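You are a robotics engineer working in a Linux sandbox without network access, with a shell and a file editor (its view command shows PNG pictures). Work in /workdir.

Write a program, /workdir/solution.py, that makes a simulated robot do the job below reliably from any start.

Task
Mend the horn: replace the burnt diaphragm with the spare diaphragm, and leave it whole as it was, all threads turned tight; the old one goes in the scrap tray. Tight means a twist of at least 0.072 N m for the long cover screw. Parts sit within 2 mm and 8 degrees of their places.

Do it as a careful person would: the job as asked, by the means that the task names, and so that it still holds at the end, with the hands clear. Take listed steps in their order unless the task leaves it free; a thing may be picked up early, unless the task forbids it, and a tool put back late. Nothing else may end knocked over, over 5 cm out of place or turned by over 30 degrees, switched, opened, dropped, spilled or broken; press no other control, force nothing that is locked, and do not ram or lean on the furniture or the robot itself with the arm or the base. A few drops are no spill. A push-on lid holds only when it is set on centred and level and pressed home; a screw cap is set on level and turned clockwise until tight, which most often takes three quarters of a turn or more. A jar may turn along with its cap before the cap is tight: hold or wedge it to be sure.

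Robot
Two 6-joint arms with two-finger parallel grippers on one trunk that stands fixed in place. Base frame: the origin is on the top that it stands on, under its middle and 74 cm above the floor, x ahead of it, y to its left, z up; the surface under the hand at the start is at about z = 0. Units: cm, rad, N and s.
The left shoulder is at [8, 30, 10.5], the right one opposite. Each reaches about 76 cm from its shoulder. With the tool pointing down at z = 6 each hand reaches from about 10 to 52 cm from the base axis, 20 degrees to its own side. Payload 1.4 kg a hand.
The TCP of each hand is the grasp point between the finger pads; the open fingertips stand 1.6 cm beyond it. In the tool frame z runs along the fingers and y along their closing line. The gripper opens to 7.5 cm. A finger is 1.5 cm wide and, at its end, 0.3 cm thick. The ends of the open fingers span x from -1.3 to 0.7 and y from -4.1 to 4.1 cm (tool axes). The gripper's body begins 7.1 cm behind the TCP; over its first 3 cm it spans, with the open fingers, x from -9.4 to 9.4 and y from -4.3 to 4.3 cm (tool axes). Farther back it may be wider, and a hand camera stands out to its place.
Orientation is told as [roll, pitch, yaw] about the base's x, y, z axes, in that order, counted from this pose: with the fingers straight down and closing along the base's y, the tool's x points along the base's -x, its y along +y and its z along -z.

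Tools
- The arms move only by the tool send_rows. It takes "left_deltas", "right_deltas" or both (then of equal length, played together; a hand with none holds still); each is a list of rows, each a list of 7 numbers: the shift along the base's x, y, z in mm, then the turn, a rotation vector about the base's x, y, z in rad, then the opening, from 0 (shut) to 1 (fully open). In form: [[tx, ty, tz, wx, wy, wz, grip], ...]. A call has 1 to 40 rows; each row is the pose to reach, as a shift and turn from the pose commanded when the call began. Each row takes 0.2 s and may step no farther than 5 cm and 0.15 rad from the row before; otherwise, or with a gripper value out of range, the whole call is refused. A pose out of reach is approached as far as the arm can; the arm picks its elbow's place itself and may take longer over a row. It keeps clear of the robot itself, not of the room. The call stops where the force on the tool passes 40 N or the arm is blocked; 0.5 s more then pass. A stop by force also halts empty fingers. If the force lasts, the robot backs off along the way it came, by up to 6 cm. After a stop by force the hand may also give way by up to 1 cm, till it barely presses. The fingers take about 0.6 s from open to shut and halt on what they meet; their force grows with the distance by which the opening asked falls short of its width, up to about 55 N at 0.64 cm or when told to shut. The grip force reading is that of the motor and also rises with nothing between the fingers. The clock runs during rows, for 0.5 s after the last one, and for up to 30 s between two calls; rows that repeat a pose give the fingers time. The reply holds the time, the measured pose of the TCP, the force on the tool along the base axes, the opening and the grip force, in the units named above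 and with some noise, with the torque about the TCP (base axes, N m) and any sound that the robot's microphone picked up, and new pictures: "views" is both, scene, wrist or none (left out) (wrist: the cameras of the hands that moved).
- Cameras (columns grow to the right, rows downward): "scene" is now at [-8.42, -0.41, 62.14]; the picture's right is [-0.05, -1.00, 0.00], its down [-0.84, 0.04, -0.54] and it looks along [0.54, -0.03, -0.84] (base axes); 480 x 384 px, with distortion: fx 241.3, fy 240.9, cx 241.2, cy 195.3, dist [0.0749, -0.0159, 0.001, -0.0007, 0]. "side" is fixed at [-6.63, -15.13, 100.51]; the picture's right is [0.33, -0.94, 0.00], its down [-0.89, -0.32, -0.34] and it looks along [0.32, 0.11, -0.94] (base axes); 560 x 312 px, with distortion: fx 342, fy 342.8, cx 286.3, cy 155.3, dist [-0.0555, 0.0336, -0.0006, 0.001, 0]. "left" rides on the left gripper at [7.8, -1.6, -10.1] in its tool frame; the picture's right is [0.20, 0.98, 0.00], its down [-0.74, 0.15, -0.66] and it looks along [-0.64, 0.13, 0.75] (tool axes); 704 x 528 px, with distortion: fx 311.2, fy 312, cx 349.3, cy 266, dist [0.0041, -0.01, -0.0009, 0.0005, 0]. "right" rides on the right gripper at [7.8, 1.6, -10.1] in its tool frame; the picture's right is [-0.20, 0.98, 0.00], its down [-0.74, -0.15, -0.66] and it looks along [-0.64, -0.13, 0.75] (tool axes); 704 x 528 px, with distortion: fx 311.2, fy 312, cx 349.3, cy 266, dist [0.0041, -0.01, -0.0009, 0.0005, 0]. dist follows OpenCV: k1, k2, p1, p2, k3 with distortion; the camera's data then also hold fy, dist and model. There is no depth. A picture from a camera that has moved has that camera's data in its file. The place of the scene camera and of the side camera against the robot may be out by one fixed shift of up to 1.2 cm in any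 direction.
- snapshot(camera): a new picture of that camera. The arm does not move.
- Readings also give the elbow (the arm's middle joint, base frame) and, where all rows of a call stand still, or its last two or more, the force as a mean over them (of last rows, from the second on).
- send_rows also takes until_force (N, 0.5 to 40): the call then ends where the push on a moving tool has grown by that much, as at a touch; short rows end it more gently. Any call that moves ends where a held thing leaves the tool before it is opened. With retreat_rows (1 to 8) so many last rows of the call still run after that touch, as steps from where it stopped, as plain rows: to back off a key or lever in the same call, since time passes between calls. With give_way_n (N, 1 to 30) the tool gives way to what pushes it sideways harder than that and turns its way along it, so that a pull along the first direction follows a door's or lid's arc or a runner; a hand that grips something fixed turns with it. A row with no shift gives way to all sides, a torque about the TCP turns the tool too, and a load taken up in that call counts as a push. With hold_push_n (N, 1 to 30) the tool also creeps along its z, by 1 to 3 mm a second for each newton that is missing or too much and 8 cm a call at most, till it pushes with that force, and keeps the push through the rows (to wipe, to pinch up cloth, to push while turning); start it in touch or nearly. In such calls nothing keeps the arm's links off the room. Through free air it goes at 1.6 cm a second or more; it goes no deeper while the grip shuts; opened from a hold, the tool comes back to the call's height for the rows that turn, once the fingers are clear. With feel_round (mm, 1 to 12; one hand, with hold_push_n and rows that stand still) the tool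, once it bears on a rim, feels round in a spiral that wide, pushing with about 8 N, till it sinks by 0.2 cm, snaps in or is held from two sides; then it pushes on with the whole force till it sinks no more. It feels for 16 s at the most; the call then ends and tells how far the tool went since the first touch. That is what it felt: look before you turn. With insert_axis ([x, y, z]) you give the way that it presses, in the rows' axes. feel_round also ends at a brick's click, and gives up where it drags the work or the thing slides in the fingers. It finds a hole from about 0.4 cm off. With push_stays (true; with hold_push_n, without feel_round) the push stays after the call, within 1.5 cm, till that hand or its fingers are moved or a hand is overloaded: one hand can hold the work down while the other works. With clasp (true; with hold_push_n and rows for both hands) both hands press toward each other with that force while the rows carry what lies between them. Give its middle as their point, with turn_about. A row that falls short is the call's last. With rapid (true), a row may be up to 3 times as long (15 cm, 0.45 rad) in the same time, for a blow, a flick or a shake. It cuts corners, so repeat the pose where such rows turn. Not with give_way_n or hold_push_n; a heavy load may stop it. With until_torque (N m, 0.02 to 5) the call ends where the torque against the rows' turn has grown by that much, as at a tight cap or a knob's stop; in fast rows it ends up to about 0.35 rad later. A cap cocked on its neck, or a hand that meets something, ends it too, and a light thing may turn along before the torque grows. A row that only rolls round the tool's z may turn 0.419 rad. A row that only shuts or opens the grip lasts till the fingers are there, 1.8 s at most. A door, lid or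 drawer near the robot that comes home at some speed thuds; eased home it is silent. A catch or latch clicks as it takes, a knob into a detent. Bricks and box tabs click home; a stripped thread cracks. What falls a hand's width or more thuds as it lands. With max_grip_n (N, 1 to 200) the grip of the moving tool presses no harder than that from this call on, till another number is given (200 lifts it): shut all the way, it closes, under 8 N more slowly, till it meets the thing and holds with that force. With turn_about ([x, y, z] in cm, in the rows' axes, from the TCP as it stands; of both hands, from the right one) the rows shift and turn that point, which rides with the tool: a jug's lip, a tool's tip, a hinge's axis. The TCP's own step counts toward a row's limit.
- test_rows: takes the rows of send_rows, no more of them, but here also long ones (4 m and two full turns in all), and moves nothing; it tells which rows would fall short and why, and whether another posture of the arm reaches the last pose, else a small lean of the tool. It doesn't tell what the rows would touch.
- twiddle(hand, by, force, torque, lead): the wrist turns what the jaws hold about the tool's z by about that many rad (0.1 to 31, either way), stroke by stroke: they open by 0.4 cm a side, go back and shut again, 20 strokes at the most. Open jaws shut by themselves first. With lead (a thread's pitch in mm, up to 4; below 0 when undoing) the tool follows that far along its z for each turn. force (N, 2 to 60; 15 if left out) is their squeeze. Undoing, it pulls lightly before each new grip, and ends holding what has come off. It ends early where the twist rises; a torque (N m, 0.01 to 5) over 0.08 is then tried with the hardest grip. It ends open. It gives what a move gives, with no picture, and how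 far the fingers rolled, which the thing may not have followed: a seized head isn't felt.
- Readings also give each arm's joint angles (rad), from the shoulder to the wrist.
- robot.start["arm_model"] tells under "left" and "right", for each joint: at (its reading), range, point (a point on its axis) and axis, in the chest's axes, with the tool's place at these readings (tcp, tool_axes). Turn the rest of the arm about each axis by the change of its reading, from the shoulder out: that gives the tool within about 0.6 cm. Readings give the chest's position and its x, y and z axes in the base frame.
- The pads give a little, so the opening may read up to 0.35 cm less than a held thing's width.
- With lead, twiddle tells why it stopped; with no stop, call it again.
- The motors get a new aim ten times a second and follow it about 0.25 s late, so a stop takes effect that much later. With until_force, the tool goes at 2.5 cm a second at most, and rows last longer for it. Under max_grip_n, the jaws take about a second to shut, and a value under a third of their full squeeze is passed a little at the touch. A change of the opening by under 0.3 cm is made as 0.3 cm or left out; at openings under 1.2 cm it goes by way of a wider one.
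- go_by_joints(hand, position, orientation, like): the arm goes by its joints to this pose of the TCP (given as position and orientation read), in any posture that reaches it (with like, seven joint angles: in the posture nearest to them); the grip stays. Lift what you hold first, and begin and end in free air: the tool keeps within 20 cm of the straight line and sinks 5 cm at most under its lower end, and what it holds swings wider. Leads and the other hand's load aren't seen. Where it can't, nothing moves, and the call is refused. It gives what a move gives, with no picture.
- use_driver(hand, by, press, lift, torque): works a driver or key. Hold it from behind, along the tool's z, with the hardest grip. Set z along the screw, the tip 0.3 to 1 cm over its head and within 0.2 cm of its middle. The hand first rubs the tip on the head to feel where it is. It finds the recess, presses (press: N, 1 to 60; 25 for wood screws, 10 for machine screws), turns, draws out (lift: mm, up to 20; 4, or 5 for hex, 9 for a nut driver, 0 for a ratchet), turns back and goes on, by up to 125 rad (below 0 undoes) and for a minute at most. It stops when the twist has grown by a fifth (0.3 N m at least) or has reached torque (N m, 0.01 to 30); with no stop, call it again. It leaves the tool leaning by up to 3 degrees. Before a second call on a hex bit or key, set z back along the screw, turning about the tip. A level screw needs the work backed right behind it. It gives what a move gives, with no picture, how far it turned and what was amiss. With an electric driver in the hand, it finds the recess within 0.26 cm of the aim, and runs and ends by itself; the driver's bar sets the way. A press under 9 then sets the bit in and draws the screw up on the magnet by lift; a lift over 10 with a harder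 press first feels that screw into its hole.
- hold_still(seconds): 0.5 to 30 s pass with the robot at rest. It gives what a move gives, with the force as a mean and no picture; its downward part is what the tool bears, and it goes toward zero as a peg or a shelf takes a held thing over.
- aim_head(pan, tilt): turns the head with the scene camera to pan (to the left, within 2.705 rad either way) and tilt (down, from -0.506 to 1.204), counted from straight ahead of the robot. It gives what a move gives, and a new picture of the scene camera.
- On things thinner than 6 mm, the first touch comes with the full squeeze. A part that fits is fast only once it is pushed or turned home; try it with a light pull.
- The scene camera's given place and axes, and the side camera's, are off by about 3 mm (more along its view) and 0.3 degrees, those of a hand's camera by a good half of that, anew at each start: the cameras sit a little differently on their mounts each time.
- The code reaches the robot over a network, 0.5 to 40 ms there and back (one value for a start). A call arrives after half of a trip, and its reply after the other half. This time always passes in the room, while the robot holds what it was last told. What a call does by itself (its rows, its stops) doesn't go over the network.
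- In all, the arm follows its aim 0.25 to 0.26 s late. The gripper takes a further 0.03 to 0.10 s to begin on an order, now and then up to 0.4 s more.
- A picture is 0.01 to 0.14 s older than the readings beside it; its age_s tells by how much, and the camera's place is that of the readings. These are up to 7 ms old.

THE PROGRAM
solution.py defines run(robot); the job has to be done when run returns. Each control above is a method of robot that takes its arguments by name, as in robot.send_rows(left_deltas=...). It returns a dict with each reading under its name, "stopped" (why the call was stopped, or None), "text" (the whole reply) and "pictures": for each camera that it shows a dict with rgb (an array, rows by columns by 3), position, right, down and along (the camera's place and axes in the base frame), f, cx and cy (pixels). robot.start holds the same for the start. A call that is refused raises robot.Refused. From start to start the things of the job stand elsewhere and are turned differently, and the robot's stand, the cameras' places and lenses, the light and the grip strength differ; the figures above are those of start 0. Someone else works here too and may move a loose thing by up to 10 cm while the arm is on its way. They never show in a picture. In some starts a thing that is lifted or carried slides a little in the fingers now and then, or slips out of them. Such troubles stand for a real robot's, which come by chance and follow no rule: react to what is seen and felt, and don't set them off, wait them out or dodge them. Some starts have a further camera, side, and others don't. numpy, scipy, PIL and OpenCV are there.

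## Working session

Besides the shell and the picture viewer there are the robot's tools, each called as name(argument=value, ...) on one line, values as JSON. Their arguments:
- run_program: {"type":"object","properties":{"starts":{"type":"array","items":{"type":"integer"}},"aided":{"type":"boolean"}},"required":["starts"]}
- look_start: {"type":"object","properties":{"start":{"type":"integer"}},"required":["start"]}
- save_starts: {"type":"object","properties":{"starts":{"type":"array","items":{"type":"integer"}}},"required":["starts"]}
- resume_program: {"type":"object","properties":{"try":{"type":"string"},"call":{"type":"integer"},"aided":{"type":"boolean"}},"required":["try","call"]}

Start 0 reads:
t: 0.0
left_position: [39.7, 29.49, 11.27]
left_orientation: [-0.009, 0.016, 0.0]
left_ft_force: [0.1, -0.1, -0.2]
left_ft_torque: [0.0, 0.01, 0.01]
left_gripper_width: 7.51
left_finger_force: 0.0
left_joint angles: [0.01, 0.44, 0.0, 1.337, 1.381, 1.562, 0.01]
left_elbow: [19.3, 29.89, 34.39]
right_position: [39.9, -29.5, 11.82]
right_orientation: [0.009, 0.024, 0.0]
right_ft_force: [-0.1, 0.0, -0.3]
right_ft_torque: [0.01, 0.03, -0.01]
right_gripper_width: 7.51
right_finger_force: 0.1
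right_joint angles: [0.01, 0.461, 0.0, 1.288, 1.419, 1.562, 0.009]
right_elbow: [19.73, -29.91, 34.2]
chest position: [0.0, 0.01, 10.5]
chest axes: [[1.0, 0.0, 0.0], [0.0, 1.0, 0.0], [0.0, 0.0, 1.0]]
head pan, tilt: [-0.054, 1.002]
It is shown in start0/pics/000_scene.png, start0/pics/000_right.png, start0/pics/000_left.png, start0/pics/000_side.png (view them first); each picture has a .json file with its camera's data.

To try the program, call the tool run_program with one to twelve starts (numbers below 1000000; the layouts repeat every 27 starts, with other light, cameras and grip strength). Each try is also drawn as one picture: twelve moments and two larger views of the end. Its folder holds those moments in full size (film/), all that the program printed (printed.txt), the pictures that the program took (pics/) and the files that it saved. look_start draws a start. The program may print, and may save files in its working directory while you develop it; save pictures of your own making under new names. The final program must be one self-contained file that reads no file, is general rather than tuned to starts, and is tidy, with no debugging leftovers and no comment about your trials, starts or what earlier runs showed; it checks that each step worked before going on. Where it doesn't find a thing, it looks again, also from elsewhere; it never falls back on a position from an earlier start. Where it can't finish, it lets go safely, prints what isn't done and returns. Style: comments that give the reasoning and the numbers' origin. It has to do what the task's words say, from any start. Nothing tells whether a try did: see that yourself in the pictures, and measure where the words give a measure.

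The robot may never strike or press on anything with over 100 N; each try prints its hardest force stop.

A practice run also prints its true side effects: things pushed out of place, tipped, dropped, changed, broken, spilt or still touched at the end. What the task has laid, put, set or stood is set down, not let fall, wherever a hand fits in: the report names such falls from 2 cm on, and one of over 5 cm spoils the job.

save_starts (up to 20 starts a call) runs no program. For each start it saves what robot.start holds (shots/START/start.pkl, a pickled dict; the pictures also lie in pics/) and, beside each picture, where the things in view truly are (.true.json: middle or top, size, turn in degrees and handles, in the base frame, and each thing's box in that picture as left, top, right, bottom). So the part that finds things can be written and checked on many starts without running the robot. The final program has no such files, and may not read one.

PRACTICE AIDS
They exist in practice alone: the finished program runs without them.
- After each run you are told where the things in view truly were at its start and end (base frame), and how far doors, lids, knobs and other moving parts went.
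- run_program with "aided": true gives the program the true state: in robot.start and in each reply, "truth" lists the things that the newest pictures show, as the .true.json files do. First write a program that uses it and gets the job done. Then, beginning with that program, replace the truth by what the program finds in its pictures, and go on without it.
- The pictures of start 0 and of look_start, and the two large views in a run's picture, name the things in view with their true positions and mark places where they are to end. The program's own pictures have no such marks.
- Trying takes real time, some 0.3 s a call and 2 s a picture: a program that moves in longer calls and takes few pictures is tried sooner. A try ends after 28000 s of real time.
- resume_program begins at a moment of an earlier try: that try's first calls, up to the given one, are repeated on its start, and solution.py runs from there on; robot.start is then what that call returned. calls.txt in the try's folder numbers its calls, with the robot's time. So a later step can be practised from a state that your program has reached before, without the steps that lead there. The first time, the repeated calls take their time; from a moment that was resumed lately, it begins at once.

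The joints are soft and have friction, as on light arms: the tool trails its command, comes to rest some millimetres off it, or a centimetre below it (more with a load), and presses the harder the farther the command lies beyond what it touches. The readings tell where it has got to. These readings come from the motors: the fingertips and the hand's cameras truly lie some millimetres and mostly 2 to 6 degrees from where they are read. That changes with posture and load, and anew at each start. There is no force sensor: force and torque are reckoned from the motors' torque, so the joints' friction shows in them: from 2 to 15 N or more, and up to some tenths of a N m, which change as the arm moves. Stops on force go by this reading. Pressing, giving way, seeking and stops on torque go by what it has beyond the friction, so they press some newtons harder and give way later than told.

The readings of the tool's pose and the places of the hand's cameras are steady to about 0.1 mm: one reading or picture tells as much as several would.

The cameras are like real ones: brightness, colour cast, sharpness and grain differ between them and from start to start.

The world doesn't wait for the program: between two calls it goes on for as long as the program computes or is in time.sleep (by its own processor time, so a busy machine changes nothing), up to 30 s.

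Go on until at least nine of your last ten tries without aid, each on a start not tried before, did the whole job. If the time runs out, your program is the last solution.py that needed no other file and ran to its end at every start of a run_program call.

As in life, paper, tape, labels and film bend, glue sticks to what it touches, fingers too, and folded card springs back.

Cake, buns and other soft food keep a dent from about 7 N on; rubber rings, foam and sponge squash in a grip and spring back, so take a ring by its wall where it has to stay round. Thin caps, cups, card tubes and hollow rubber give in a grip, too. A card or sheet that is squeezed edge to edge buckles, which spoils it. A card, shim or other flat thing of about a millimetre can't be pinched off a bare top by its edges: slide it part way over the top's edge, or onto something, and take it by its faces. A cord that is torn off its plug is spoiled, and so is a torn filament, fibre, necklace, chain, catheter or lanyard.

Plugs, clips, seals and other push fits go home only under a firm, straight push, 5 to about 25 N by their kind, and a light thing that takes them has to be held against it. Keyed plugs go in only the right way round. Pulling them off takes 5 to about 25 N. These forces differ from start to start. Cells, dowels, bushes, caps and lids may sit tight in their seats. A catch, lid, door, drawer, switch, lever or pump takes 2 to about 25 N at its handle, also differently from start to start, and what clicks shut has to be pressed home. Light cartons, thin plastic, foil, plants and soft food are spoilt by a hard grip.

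```bash
cd /workdir; ls -laR . | head -50; cat start0/pics/*.json
```

```text
.:
total 16
drwxr-xr-x  4 agent agent 4096 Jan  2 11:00 .
drwxr-xr-x 22 root  root  4096 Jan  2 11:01 ..
drwxr-xr-x  2 agent agent 4096 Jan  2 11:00 pics
drwxr-xr-x  3 agent agent 4096 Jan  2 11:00 start0

./pics:
total 8
drwxr-xr-x 2 agent agent 4096 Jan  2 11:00 .
drwxr-xr-x 4 agent agent 4096 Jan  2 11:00 ..

./start0:
total 12
drwxr-xr-x 3 agent agent 4096 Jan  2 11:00 .
drwxr-xr-x 4 agent agent 4096 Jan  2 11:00 ..
drwxr-xr-x 2 agent agent 4096 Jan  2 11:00 pics

./start0/pics:
total 1444
drwxr-xr-x 2 agent agent   4096 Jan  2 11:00 .
drwxr-xr-x 3 agent agent   4096 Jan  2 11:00 ..
-rw-r--r-- 1 agent agent    272 Jan  1  1970 000_left.json
-rw-r--r-- 1 agent agent 493656 Jan  1  1970 000_left.png
-rw-r--r-- 1 agent agent    272 Jan  1  1970 000_right.json
-rw-r--r-- 1 agent agent 414075 Jan  1  1970 000_right.png
-rw-r--r-- 1 agent agent    273 Jan  1  1970 000_scene.json
-rw-r--r-- 1 agent agent 257895 Jan  1  1970 000_scene.png
-rw-r--r-- 1 agent agent    275 Jan  1  1970 000_side.json
-rw-r--r-- 1 agent agent 281146 Jan  1  1970 000_side.png
{"position": [32.13, 27.86, 21.53], "right": [-0.2046, 0.9788, -0.006], "down": [0.7487, 0.1604, 0.6433], "along": [0.6306, 0.1271, -0.7656], "f": 311.2, "cx": 349.3, "cy": 266.0, "fy": 312.0, "dist": [0.0041, -0.01, -0.0009, 0.0005, 0], "model": "radial", "age_s": 0.056}{"position": [32.38, -28.02, 22.0], "right": [0.2015, 0.9795, 0.0026], "down": [0.7546, -0.157, 0.6372], "along": [0.6245, -0.1264, -0.7708], "f": 311.2, "cx": 349.3, "cy": 266.0, "fy": 312.0, "dist": [0.0041, -0.01, -0.0009, 0.0005, 0], "model": "radial", "age_s": 0.056}{"position": [-8.42, -0.41, 62.14], "right": [-0.0534, -0.9986, 0.0], "down": [-0.8417, 0.045, -0.5381], "along":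 [0.5373, -0.0287, -0.8429], "f": 241.3, "cx": 241.2, "cy": 195.3, "fy": 240.9, "dist": [0.0749, -0.0159, 0.001, -0.0007, 0], "model": "radial", "age_s": 0.029}{"position": [-6.63, -15.13, 100.51], "right": [0.3346, -0.9424, 0.0], "down": [-0.8874, -0.3151, -0.3366], "along": [0.3172, 0.1126, -0.9417], "f": 342.0, "cx": 286.3, "cy": 155.3, "fy": 342.8, "dist": [-0.0555, 0.0336, -0.0006, 0.001, 0], "model": "radial", "age_s": 0.023}
```

View /workdir/start0/pics/000_scene.png

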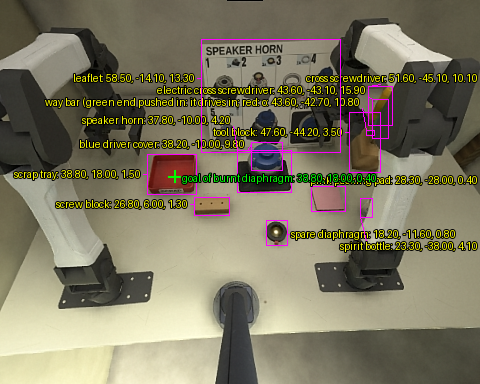

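View /workdir/start0/pics/000_right.png

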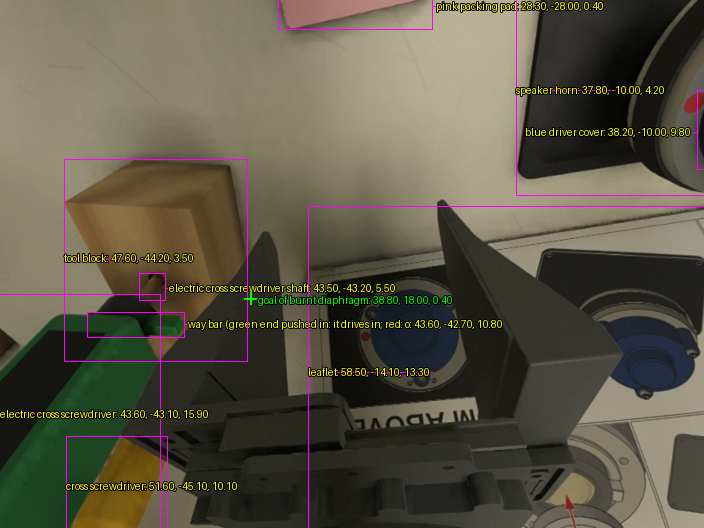

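View /workdir/start0/pics/000_left.png

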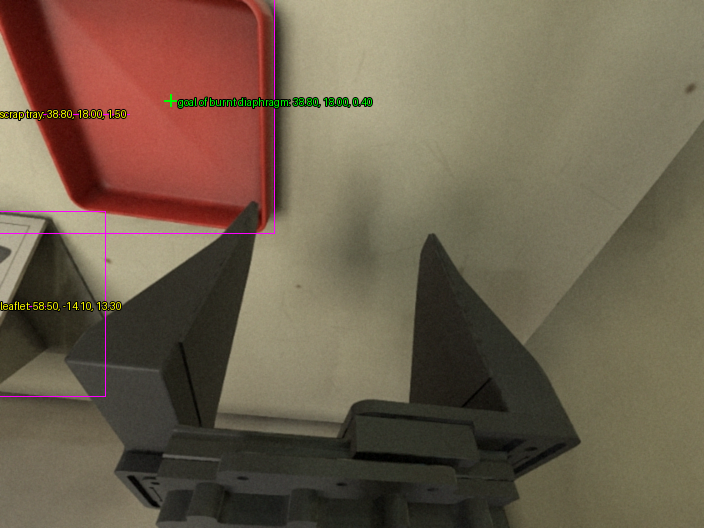

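View /workdir/start0/pics/000_side.png

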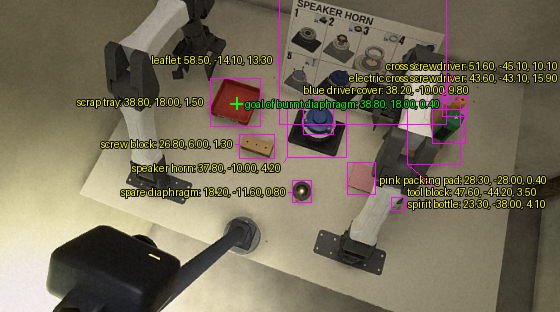

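save_starts(starts=[0,1,2,3,4,5,6,7,8,9,10,11,12,13,14,15,16,17,18,19])

```text
shots/0: start.pkl, pics/000_scene.true.json, pics/000_right.true.json, pics/000_left.true.json, pics/000_side.true.json
shots/1: start.pkl, pics/000_scene.true.json, pics/000_right.true.json, pics/000_left.true.json, pics/000_side.true.json
shots/2: start.pkl, pics/000_scene.true.json, pics/000_right.true.json, pics/000_left.true.json, pics/000_side.true.json
shots/3: start.pkl, pics/000_scene.true.json, pics/000_right.true.json, pics/000_left.true.json, pics/000_side.true.json
shots/4: start.pkl, pics/000_scene.true.json, pics/000_right.true.json, pics/000_left.true.json, pics/000_side.true.json
shots/5: start.pkl, pics/000_scene.true.json, pics/000_right.true.json, pics/000_left.true.json, pics/000_side.true.json
shots/6: start.pkl, pics/000_scene.true.json, pics/000_right.true.json, pics/000_left.true.json, pics/000_side.true.json
shots/7: start.pkl, pics/000_scene.true.json, pics/000_right.true.json, pics/000_left.true.json, pics/000_side.true.json
shots/8: start.pkl, pics/000_scene.true.json, pics/000_right.true.json, pics/000_left.true.json, pics/000_side.true.json
shots/9: start.pkl, pics/000_scene.true.json, pics/000_right.true.json, pics/000_left.true.json, pics/000_side.true.json
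shots/10: start.pkl, pics/000_scene.true.json, pics/000_right.true.json, pics/000_left.true.json, pics/000_side.true.json
shots/11: start.pkl, pics/000_scene.true.json, pics/000_right.true.json, pics/000_left.true.json, pics/000_side.true.json
shots/12: start.pkl, pics/000_scene.true.json, pics/000_right.true.json, pics/000_left.true.json, pics/000_side.true.json
shots/13: start.pkl, pics/000_scene.true.json, pics/000_right.true.json, pics/000_left.true.json, pics/000_side.true.json
shots/14: start.pkl, pics/000_scene.true.json, pics/000_right.true.json, pics/000_left.true.json, pics/000_side.true.json
shots/15: start.pkl, pics/000_scene.true.json, pics/000_right.true.json, pics/000_left.true.json, pics/000_side.true.json
shots/16: start.pkl, pics/000_scene.true.json, pics/000_right.true.json, pics/000_left.true.json, pics/000_side.true.json
shots/17: start.pkl, pics/000_scene.true.json, pics/000_right.true.json, pics/000_left.true.json, pics/000_side.true.json
shots/18: start.pkl, pics/000_scene.true.json, pics/000_right.true.json, pics/000_left.true.json, pics/000_side.true.json
shots/19: start.pkl, pics/000_scene.true.json, pics/000_right.true.json, pics/000_left.true.json, pics/000_side.true.json
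```

```bash
cd /workdir; ls -R shots | head -40; nproc; free -g; python3 -c "import cv2, scipy, numpy; print(cv2.__version__, scipy.__version__, numpy.__version__)"; python3 --version; pip list 2>/dev/null
```

```text
shots:
0
1
10
11
12
13
14
15
16
17
18
19
2
3
4
5
6
7
8
9

shots/0:
pics
start.pkl

shots/0/pics:
000_left.json
000_left.png
000_left.true.json
000_right.json
000_right.png
000_right.true.json
000_scene.json
000_scene.png
000_scene.true.json
000_side.json
000_side.png
000_side.true.json

2
               total        used        free      shared  buff/cache   available
Mem:               3           0           3           0           0           3
Swap:              0           0           0
4.12.0 1.16.1 2.3.5
Python 3.13.15
```

```bash
cd /workdir; cat shots/0/pics/000_scene.true.json; echo; cat shots/0/pics/000_right.true.json; echo; python3 -c "
import pickle
d=pickle.load(open('shots/0/start.pkl','rb'))
for k,v in d.items():
    if k=='pictures':
        for c,p in v.items(): print(c,{a:(b if a!='rgb' else b.shape) for a,b in p.items()})
    else: print(k,repr(v))
"
```

```text
{"time_s": 0.0, "things": [{"name": "spare diaphragm", "centre": [18.2, -11.6, 0.8], "size": [7.0, 5.4, 1.6], "yaw": 173.0, "tilt": 0, "foot_top_z": [0.0, 1.6], "box": [266, 220, 287, 245]}, {"name": "blue driver cover", "centre": [38.2, -10.0, 9.8], "size": [8.6, 8.7, 4.0], "yaw": -90.0, "tilt": 0, "foot_top_z": [7.8, 11.8], "box": [251, 142, 282, 170]}, {"name": "scrap", "top": [38.8, 18.0, 0.4], "size": [12.4, 12.4], "yaw": -90.0}, {"name": "way bar (green end pushed in: it drives in; red: o", "centre": [43.6, -42.7, 10.8], "moves": "slides", "axis": [-0.23, -0.97, 0.01], "now": -0.5, "shut_open": [-0.5, 0.5], "box": [366, 130, 374, 135]}, {"name": "electric cross screwdriver",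 "centre": [43.6, -43.1, 15.9], "size": [4.2, 4.2, 13.4], "yaw": -13.0, "tilt": 1, "foot_top_z": [9.2, 22.6], "box": [372, 99, 388, 138]}, {"name": "electric cross screwdriver shaft", "centre": [43.5, -43.2, 5.5], "moves": "turns", "axis": [0.01, 0.01, 1.0], "pivot": [43.4, -43.2, 0.6], "now": 0.1, "shut_open": [0.0, 360.0]}, {"name": "scrap tray", "centre": [38.8, 18.0, 1.5], "size": [13.0, 13.0, 3.0], "yaw": -90.0, "tilt": 0, "foot_top_z": [0.0, 3.0], "box": [147, 154, 196, 194]}, {"name": "pink packing pad", "centre": [28.3, -28.0, 0.4], "size": [8.0, 8.0, 0.8], "yaw": -90.0, "tilt": 0, "foot_top_z": [0.0, 0.8], "box": [311, 186, 345, 211]}, {"name": "tool block", "centre": [47.6, -44.2, 3.5], "size": [19.0, 7.0, 7.0], "yaw": -13.0, "tilt": 0, "foot_top_z": [0.0, 7.0], "box": [349, 112, 380, 172]}, {"name": "cross screwdriver", "centre": [51.6, -45.1, 10.1], "size": [3.2, 2.8, 19.0], "yaw": -13.0, "tilt": 1, "foot_top_z": [0.6, 19.6], "box": [368, 86, 392, 125]}, {"name": "spirit bottle", "centre": [23.3, -38.0, 4.1], "size": [3.4, 3.4, 8.2], "yaw": -91.0, "tilt": 0, "foot_top_z": [0.0, 8.2], "box": [360, 198, 372, 217]}, {"name": "speaker horn", "centre": [37.8, -10.0, 4.2], "size": [16.0, 12.0, 8.3], "yaw": -90.0, "tilt": 0, "foot_top_z": [0.0, 8.3], "box": [237, 150, 291, 192]}, {"name": "leaflet", "centre": [58.5, -14.1, 13.3], "size": [42.0, 19.3, 26.5], "yaw": -89.0, "tilt": 0, "foot_top_z": [0.0, 26.5], "box": [201, 39, 340, 152]}, {"name": "screw block", "centre": [26.8, 6.0, 1.3], "size": [9.6, 4.0, 2.6], "yaw": -90.0, "tilt": 0, "foot_top_z": [0.0, 2.6], "box": [194, 197, 229, 215]}]}
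{"time_s": 0.0, "things": [{"name": "spare diaphragm", "centre": [18.2, -11.6, 0.8], "size": [7.0, 5.4, 1.6], "yaw": 173.0, "tilt": 0, "foot_top_z": [0.0, 1.6]}, {"name": "blue driver cover", "centre": [38.2, -10.0, 9.8], "size": [8.6, 8.7, 4.0], "yaw": -90.0, "tilt": 0, "foot_top_z": [7.8, 11.8], "box": [697, 90, 714, 169]}, {"name": "scrap", "top": [38.8, 18.0, 0.4], "size": [12.4, 12.4], "yaw": -90.0}, {"name": "way bar (green end pushed in: it drives in; red: o", "centre": [43.6, -42.7, 10.8], "moves": "slides", "axis": [-0.23, -0.97, 0.01], "now": -0.5, "shut_open": [-0.5, 0.5], "box": [87, 312, 184, 337]}, {"name": "electric cross screwdriver", "centre": [43.6, -43.1, 15.9], "size": [4.2, 4.2, 13.4], "yaw": -13.0, "tilt": 1, "foot_top_z": [9.2, 22.6], "box": [-15, 294, 160, 540]}, {"name": "electric cross screwdriver shaft", "centre": [43.5, -43.2, 5.5], "moves": "turns", "axis": [0.01, 0.01, 1.0], "pivot": [43.4, -43.2, 0.6], "now": 0.1, "shut_open": [0.0, 360.0], "box": [139, 273, 165, 300]}, {"name": "scrap tray", "centre": [38.8, 18.0, 1.5], "size": [13.0, 13.0, 3.0], "yaw": -90.0, "tilt": 0, "foot_top_z": [0.0, 3.0]}, {"name": "pink packing pad", "centre": [28.3, -28.0, 0.4], "size": [8.0, 8.0, 0.8], "yaw": -90.0, "tilt": 0, "foot_top_z": [0.0, 0.8], "box": [278, -11, 432, 29]}, {"name": "tool block", "centre": [47.6, -44.2, 3.5], "size": [19.0, 7.0, 7.0], "yaw": -13.0, "tilt": 0, "foot_top_z": [0.0, 7.0], "box": [64, 159, 247, 361]}, {"name": "cross screwdriver", "centre": [51.6, -45.1, 10.1], "size": [3.2, 2.8, 19.0], "yaw": -13.0, "tilt": 1, "foot_top_z": [0.6, 19.6], "box": [66, 436, 167, 540]}, {"name": "spirit bottle", "centre": [23.3, -38.0, 4.1], "size": [3.4, 3.4, 8.2], "yaw": -91.0, "tilt": 0, "foot_top_z": [0.0, 8.2]}, {"name": "speaker horn", "centre":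 [37.8, -10.0, 4.2], "size": [16.0, 12.0, 8.3], "yaw": -90.0, "tilt": 0, "foot_top_z": [0.0, 8.3], "box": [516, -10, 715, 195]}, {"name": "leaflet", "centre": [58.5, -14.1, 13.3], "size": [42.0, 19.3, 26.5], "yaw": -89.0, "tilt": 0, "foot_top_z": [0.0, 26.5], "box": [308, 206, 715, 541]}, {"name": "screw block", "centre": [26.8, 6.0, 1.3], "size": [9.6, 4.0, 2.6], "yaw": -90.0, "tilt": 0, "foot_top_z": [0.0, 2.6]}]}
stopped None
text 't: 0.0\nleft_position: [39.7, 29.49, 11.27]\nleft_orientation: [-0.009, 0.016, 0.0]\nleft_ft_force: [0.1, -0.1, -0.2]\nleft_ft_torque: [0.0, 0.01, 0.01]\nleft_gripper_width: 7.51\nleft_finger_force: 0.0\nleft_joint angles: [0.01, 0.44, 0.0, 1.337, 1.381, 1.562, 0.01]\nleft_elbow: [19.3, 29.89, 34.39]\nright_position: [39.9, -29.5, 11.82]\nright_orientation: [0.009, 0.024, 0.0]\nright_ft_force: [-0.1, 0.0, -0.3]\nright_ft_torque: [0.01, 0.03, -0.01]\nright_gripper_width: 7.51\nright_finger_force: 0.1\nright_joint angles: [0.01, 0.461, 0.0, 1.288, 1.419, 1.562, 0.009]\nright_elbow: [19.73, -29.91, 34.2]\nchest position: [0.0, 0.01, 10.5]\nchest axes: [[1.0, 0.0, 0.0], [0.0, 1.0, 0.0], [0.0, 0.0, 1.0]]\nhead pan, tilt: [-0.054, 1.002]'
t 0.0
left_position [39.7, 29.49, 11.27]
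left_orientation [-0.009, 0.016, 0.0]
left_ft_force [0.1, -0.1, -0.2]
left_ft_torque [0.0, 0.01, 0.01]
left_gripper_width 7.51
left_finger_force 0.0
left_joint angles [0.01, 0.44, 0.0, 1.337, 1.381, 1.562, 0.01]
left_elbow [19.3, 29.89, 34.39]
right_position [39.9, -29.5, 11.82]
right_orientation [0.009, 0.024, 0.0]
right_ft_force [-0.1, 0.0, -0.3]
right_ft_torque [0.01, 0.03, -0.01]
right_gripper_width 7.51
right_finger_force 0.1
right_joint angles [0.01, 0.461, 0.0, 1.288, 1.419, 1.562, 0.009]
right_elbow [19.73, -29.91, 34.2]
chest position [0.0, 0.01, 10.5]
chest axes [[1.0, 0.0, 0.0], [0.0, 1.0, 0.0], [0.0, 0.0, 1.0]]
head pan, tilt [-0.054, 1.002]
scene {'position': array([-8.42, -0.41, 62.14]), 'right': array([-0.0534, -0.9986,  0.    ]), 'down': array([-0.8417,  0.045 , -0.5381]), 'along': array([ 0.5373, -0.0287, -0.8429]), 'f': 241.3, 'cx': 241.2, 'cy': 195.3, 'fy': 240.9, 'dist': array([ 0.0749, -0.0159,  0.001 , -0.0007,  0.    ]), 'model': 'radial', 'age_s': 0.029, 'rgb': (384, 480, 3)}
right {'position': array([ 32.38, -28.02,  22.  ]), 'right': array([0.2015, 0.9795, 0.0026]), 'down': array([ 0.7546, -0.157 ,  0.6372]), 'along': array([ 0.6245, -0.1264, -0.7708]), 'f': 311.2, 'cx': 349.3, 'cy': 266.0, 'fy': 312.0, 'dist': array([ 0.0041, -0.01  , -0.0009,  0.0005,  0.    ]), 'model': 'radial', 'age_s': 0.056, 'rgb': (528, 704, 3)}
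left {'position': array([32.13, 27.86, 21.53]), 'right': array([-0.2046,  0.9788, -0.006 ]), 'down': array([0.7487, 0.1604, 0.6433]), 'along': array([ 0.6306,  0.1271, -0.7656]), 'f': 311.2, 'cx': 349.3, 'cy': 266.0, 'fy': 312.0, 'dist': array([ 0.0041, -0.01  , -0.0009,  0.0005,  0.    ]), 'model': 'radial', 'age_s': 0.056, 'rgb': (528, 704, 3)}
side {'position': array([ -6.63, -15.13, 100.51]), 'right': array([ 0.3346, -0.9424,  0.    ]), 'down': array([-0.8874, -0.3151, -0.3366]), 'along': array([ 0.3172,  0.1126, -0.9417]), 'f': 342.0, 'cx': 286.3, 'cy': 155.3, 'fy': 342.8, 'dist': array([-0.0555,  0.0336, -0.0006,  0.001 ,  0.    ]), 'model': 'radial', 'age_s': 0.023, 'rgb': (312, 560, 3)}
arm_model {'left': {'at': [0.0096, 0.44052, 0.00017, 1.33657, 1.38073, 1.56242, 0.00995], 'range': [[-2.58309, 3.01942], [-1.53589, 2.05949], [0.0, 0.0], [0.03491, 3.05433], [-1.53589, 1.53589], [0.03491, 3.10669], [-2.05949, 2.05949]], 'point': [[6.0, 30.0, -4.09], [8.0, 29.98, 0.0], [8.0, 29.98, 0.0], [19.26, 29.87, 23.88], [44.47, 29.63, 24.74], [48.3, 29.59, 17.27], [44.29, 29.6, 13.81]], 'axis': [[0.0, 0.0, -1.0], [0.0097, 1.0, 0.0], [0.0, 0.0, 0.0], [0.0097, 1.0, 0.0], [0.0097, 1.0, 0.0], [0.9998, -0.0097, -0.0163], [0.0164, 0.0082, 0.9998]], 'slides': [False, False, False, False, False, False, False], 'tcp': [39.68, 29.49, 0.78], 'tool_axes': [[-0.9999, -0.0003, 0.0164], [-0.0004, 1.0, -0.0082], [-0.0164, -0.0082, -0.9998]]}, 'right': {'at': [0.0096, 0.45989, 0.0, 1.28805, 1.41825, 1.56172, 0.00942], 'range': [[-2.58309, 3.01942], [-1.53589, 2.05949], [0.0, 0.0], [0.03491, 3.05433], [-1.53589, 1.53589], [0.03491, 3.10669], [-2.05949, 2.05949]], 'point': [[6.0, -30.0, -4.09], [8.0, -29.98, 0.0], [8.0, -29.98, 0.0], [19.72, -29.86, 23.66], [44.89, -29.62, 25.25], [48.66, -29.59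, 17.75], [44.62, -29.59, 14.32]], 'axis': [[0.0, 0.0, 1.0], [-0.0097, 1.0, 0.0], [0.0, 0.0, 0.0], [-0.0097, 1.0, 0.0], [-0.0097, 1.0, 0.0], [-0.9997, -0.0097, 0.0247], [-0.0248, 0.0089, -0.9997]], 'slides': [False, False, False, False, False, False, False], 'tcp': [39.9, -29.48, 1.33], 'tool_axes': [[-0.9997, -0.0002, 0.0248], [0.0001, 1.0, 0.0089], [-0.0248, 0.0089, -0.9997]]}}
```

save_starts(starts=[20,21,22,23,24,25,26,27,28,29,30,31,32,33,34,35,36,37,38,39])

```text
shots/20: start.pkl, pics/000_scene.true.json, pics/000_right.true.json, pics/000_left.true.json, pics/000_side.true.json
shots/21: start.pkl, pics/000_scene.true.json, pics/000_right.true.json, pics/000_left.true.json, pics/000_side.true.json
shots/22: start.pkl, pics/000_scene.true.json, pics/000_right.true.json, pics/000_left.true.json, pics/000_side.true.json
shots/23: start.pkl, pics/000_scene.true.json, pics/000_right.true.json, pics/000_left.true.json, pics/000_side.true.json
shots/24: start.pkl, pics/000_scene.true.json, pics/000_right.true.json, pics/000_left.true.json, pics/000_side.true.json
shots/25: start.pkl, pics/000_scene.true.json, pics/000_right.true.json, pics/000_left.true.json, pics/000_side.true.json
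shots/26: start.pkl, pics/000_scene.true.json, pics/000_right.true.json, pics/000_left.true.json, pics/000_side.true.json
shots/27: start.pkl, pics/000_scene.true.json, pics/000_right.true.json, pics/000_left.true.json, pics/000_side.true.json
shots/28: start.pkl, pics/000_scene.true.json, pics/000_right.true.json, pics/000_left.true.json, pics/000_side.true.json
shots/29: start.pkl, pics/000_scene.true.json, pics/000_right.true.json, pics/000_left.true.json, pics/000_side.true.json
shots/30: start.pkl, pics/000_scene.true.json, pics/000_right.true.json, pics/000_left.true.json, pics/000_side.true.json
shots/31: start.pkl, pics/000_scene.true.json, pics/000_right.true.json, pics/000_left.true.json, pics/000_side.true.json
shots/32: start.pkl, pics/000_scene.true.json, pics/000_right.true.json, pics/000_left.true.json, pics/000_side.true.json
shots/33: start.pkl, pics/000_scene.true.json, pics/000_right.true.json, pics/000_left.true.json, pics/000_side.true.json
shots/34: start.pkl, pics/000_scene.true.json, pics/000_right.true.json, pics/000_left.true.json, pics/000_side.true.json
shots/35: start.pkl, pics/000_scene.true.json, pics/000_right.true.json, pics/000_left.true.json, pics/000_side.true.json
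shots/36: start.pkl, pics/000_scene.true.json, pics/000_right.true.json, pics/000_left.true.json, pics/000_side.true.json
shots/37: start.pkl, pics/000_scene.true.json, pics/000_right.true.json, pics/000_left.true.json, pics/000_side.true.json
shots/38: start.pkl, pics/000_scene.true.json, pics/000_right.true.json, pics/000_left.true.json, pics/000_side.true.json
shots/39: start.pkl, pics/000_scene.true.json, pics/000_right.true.json, pics/000_left.true.json, pics/000_side.true.json
```

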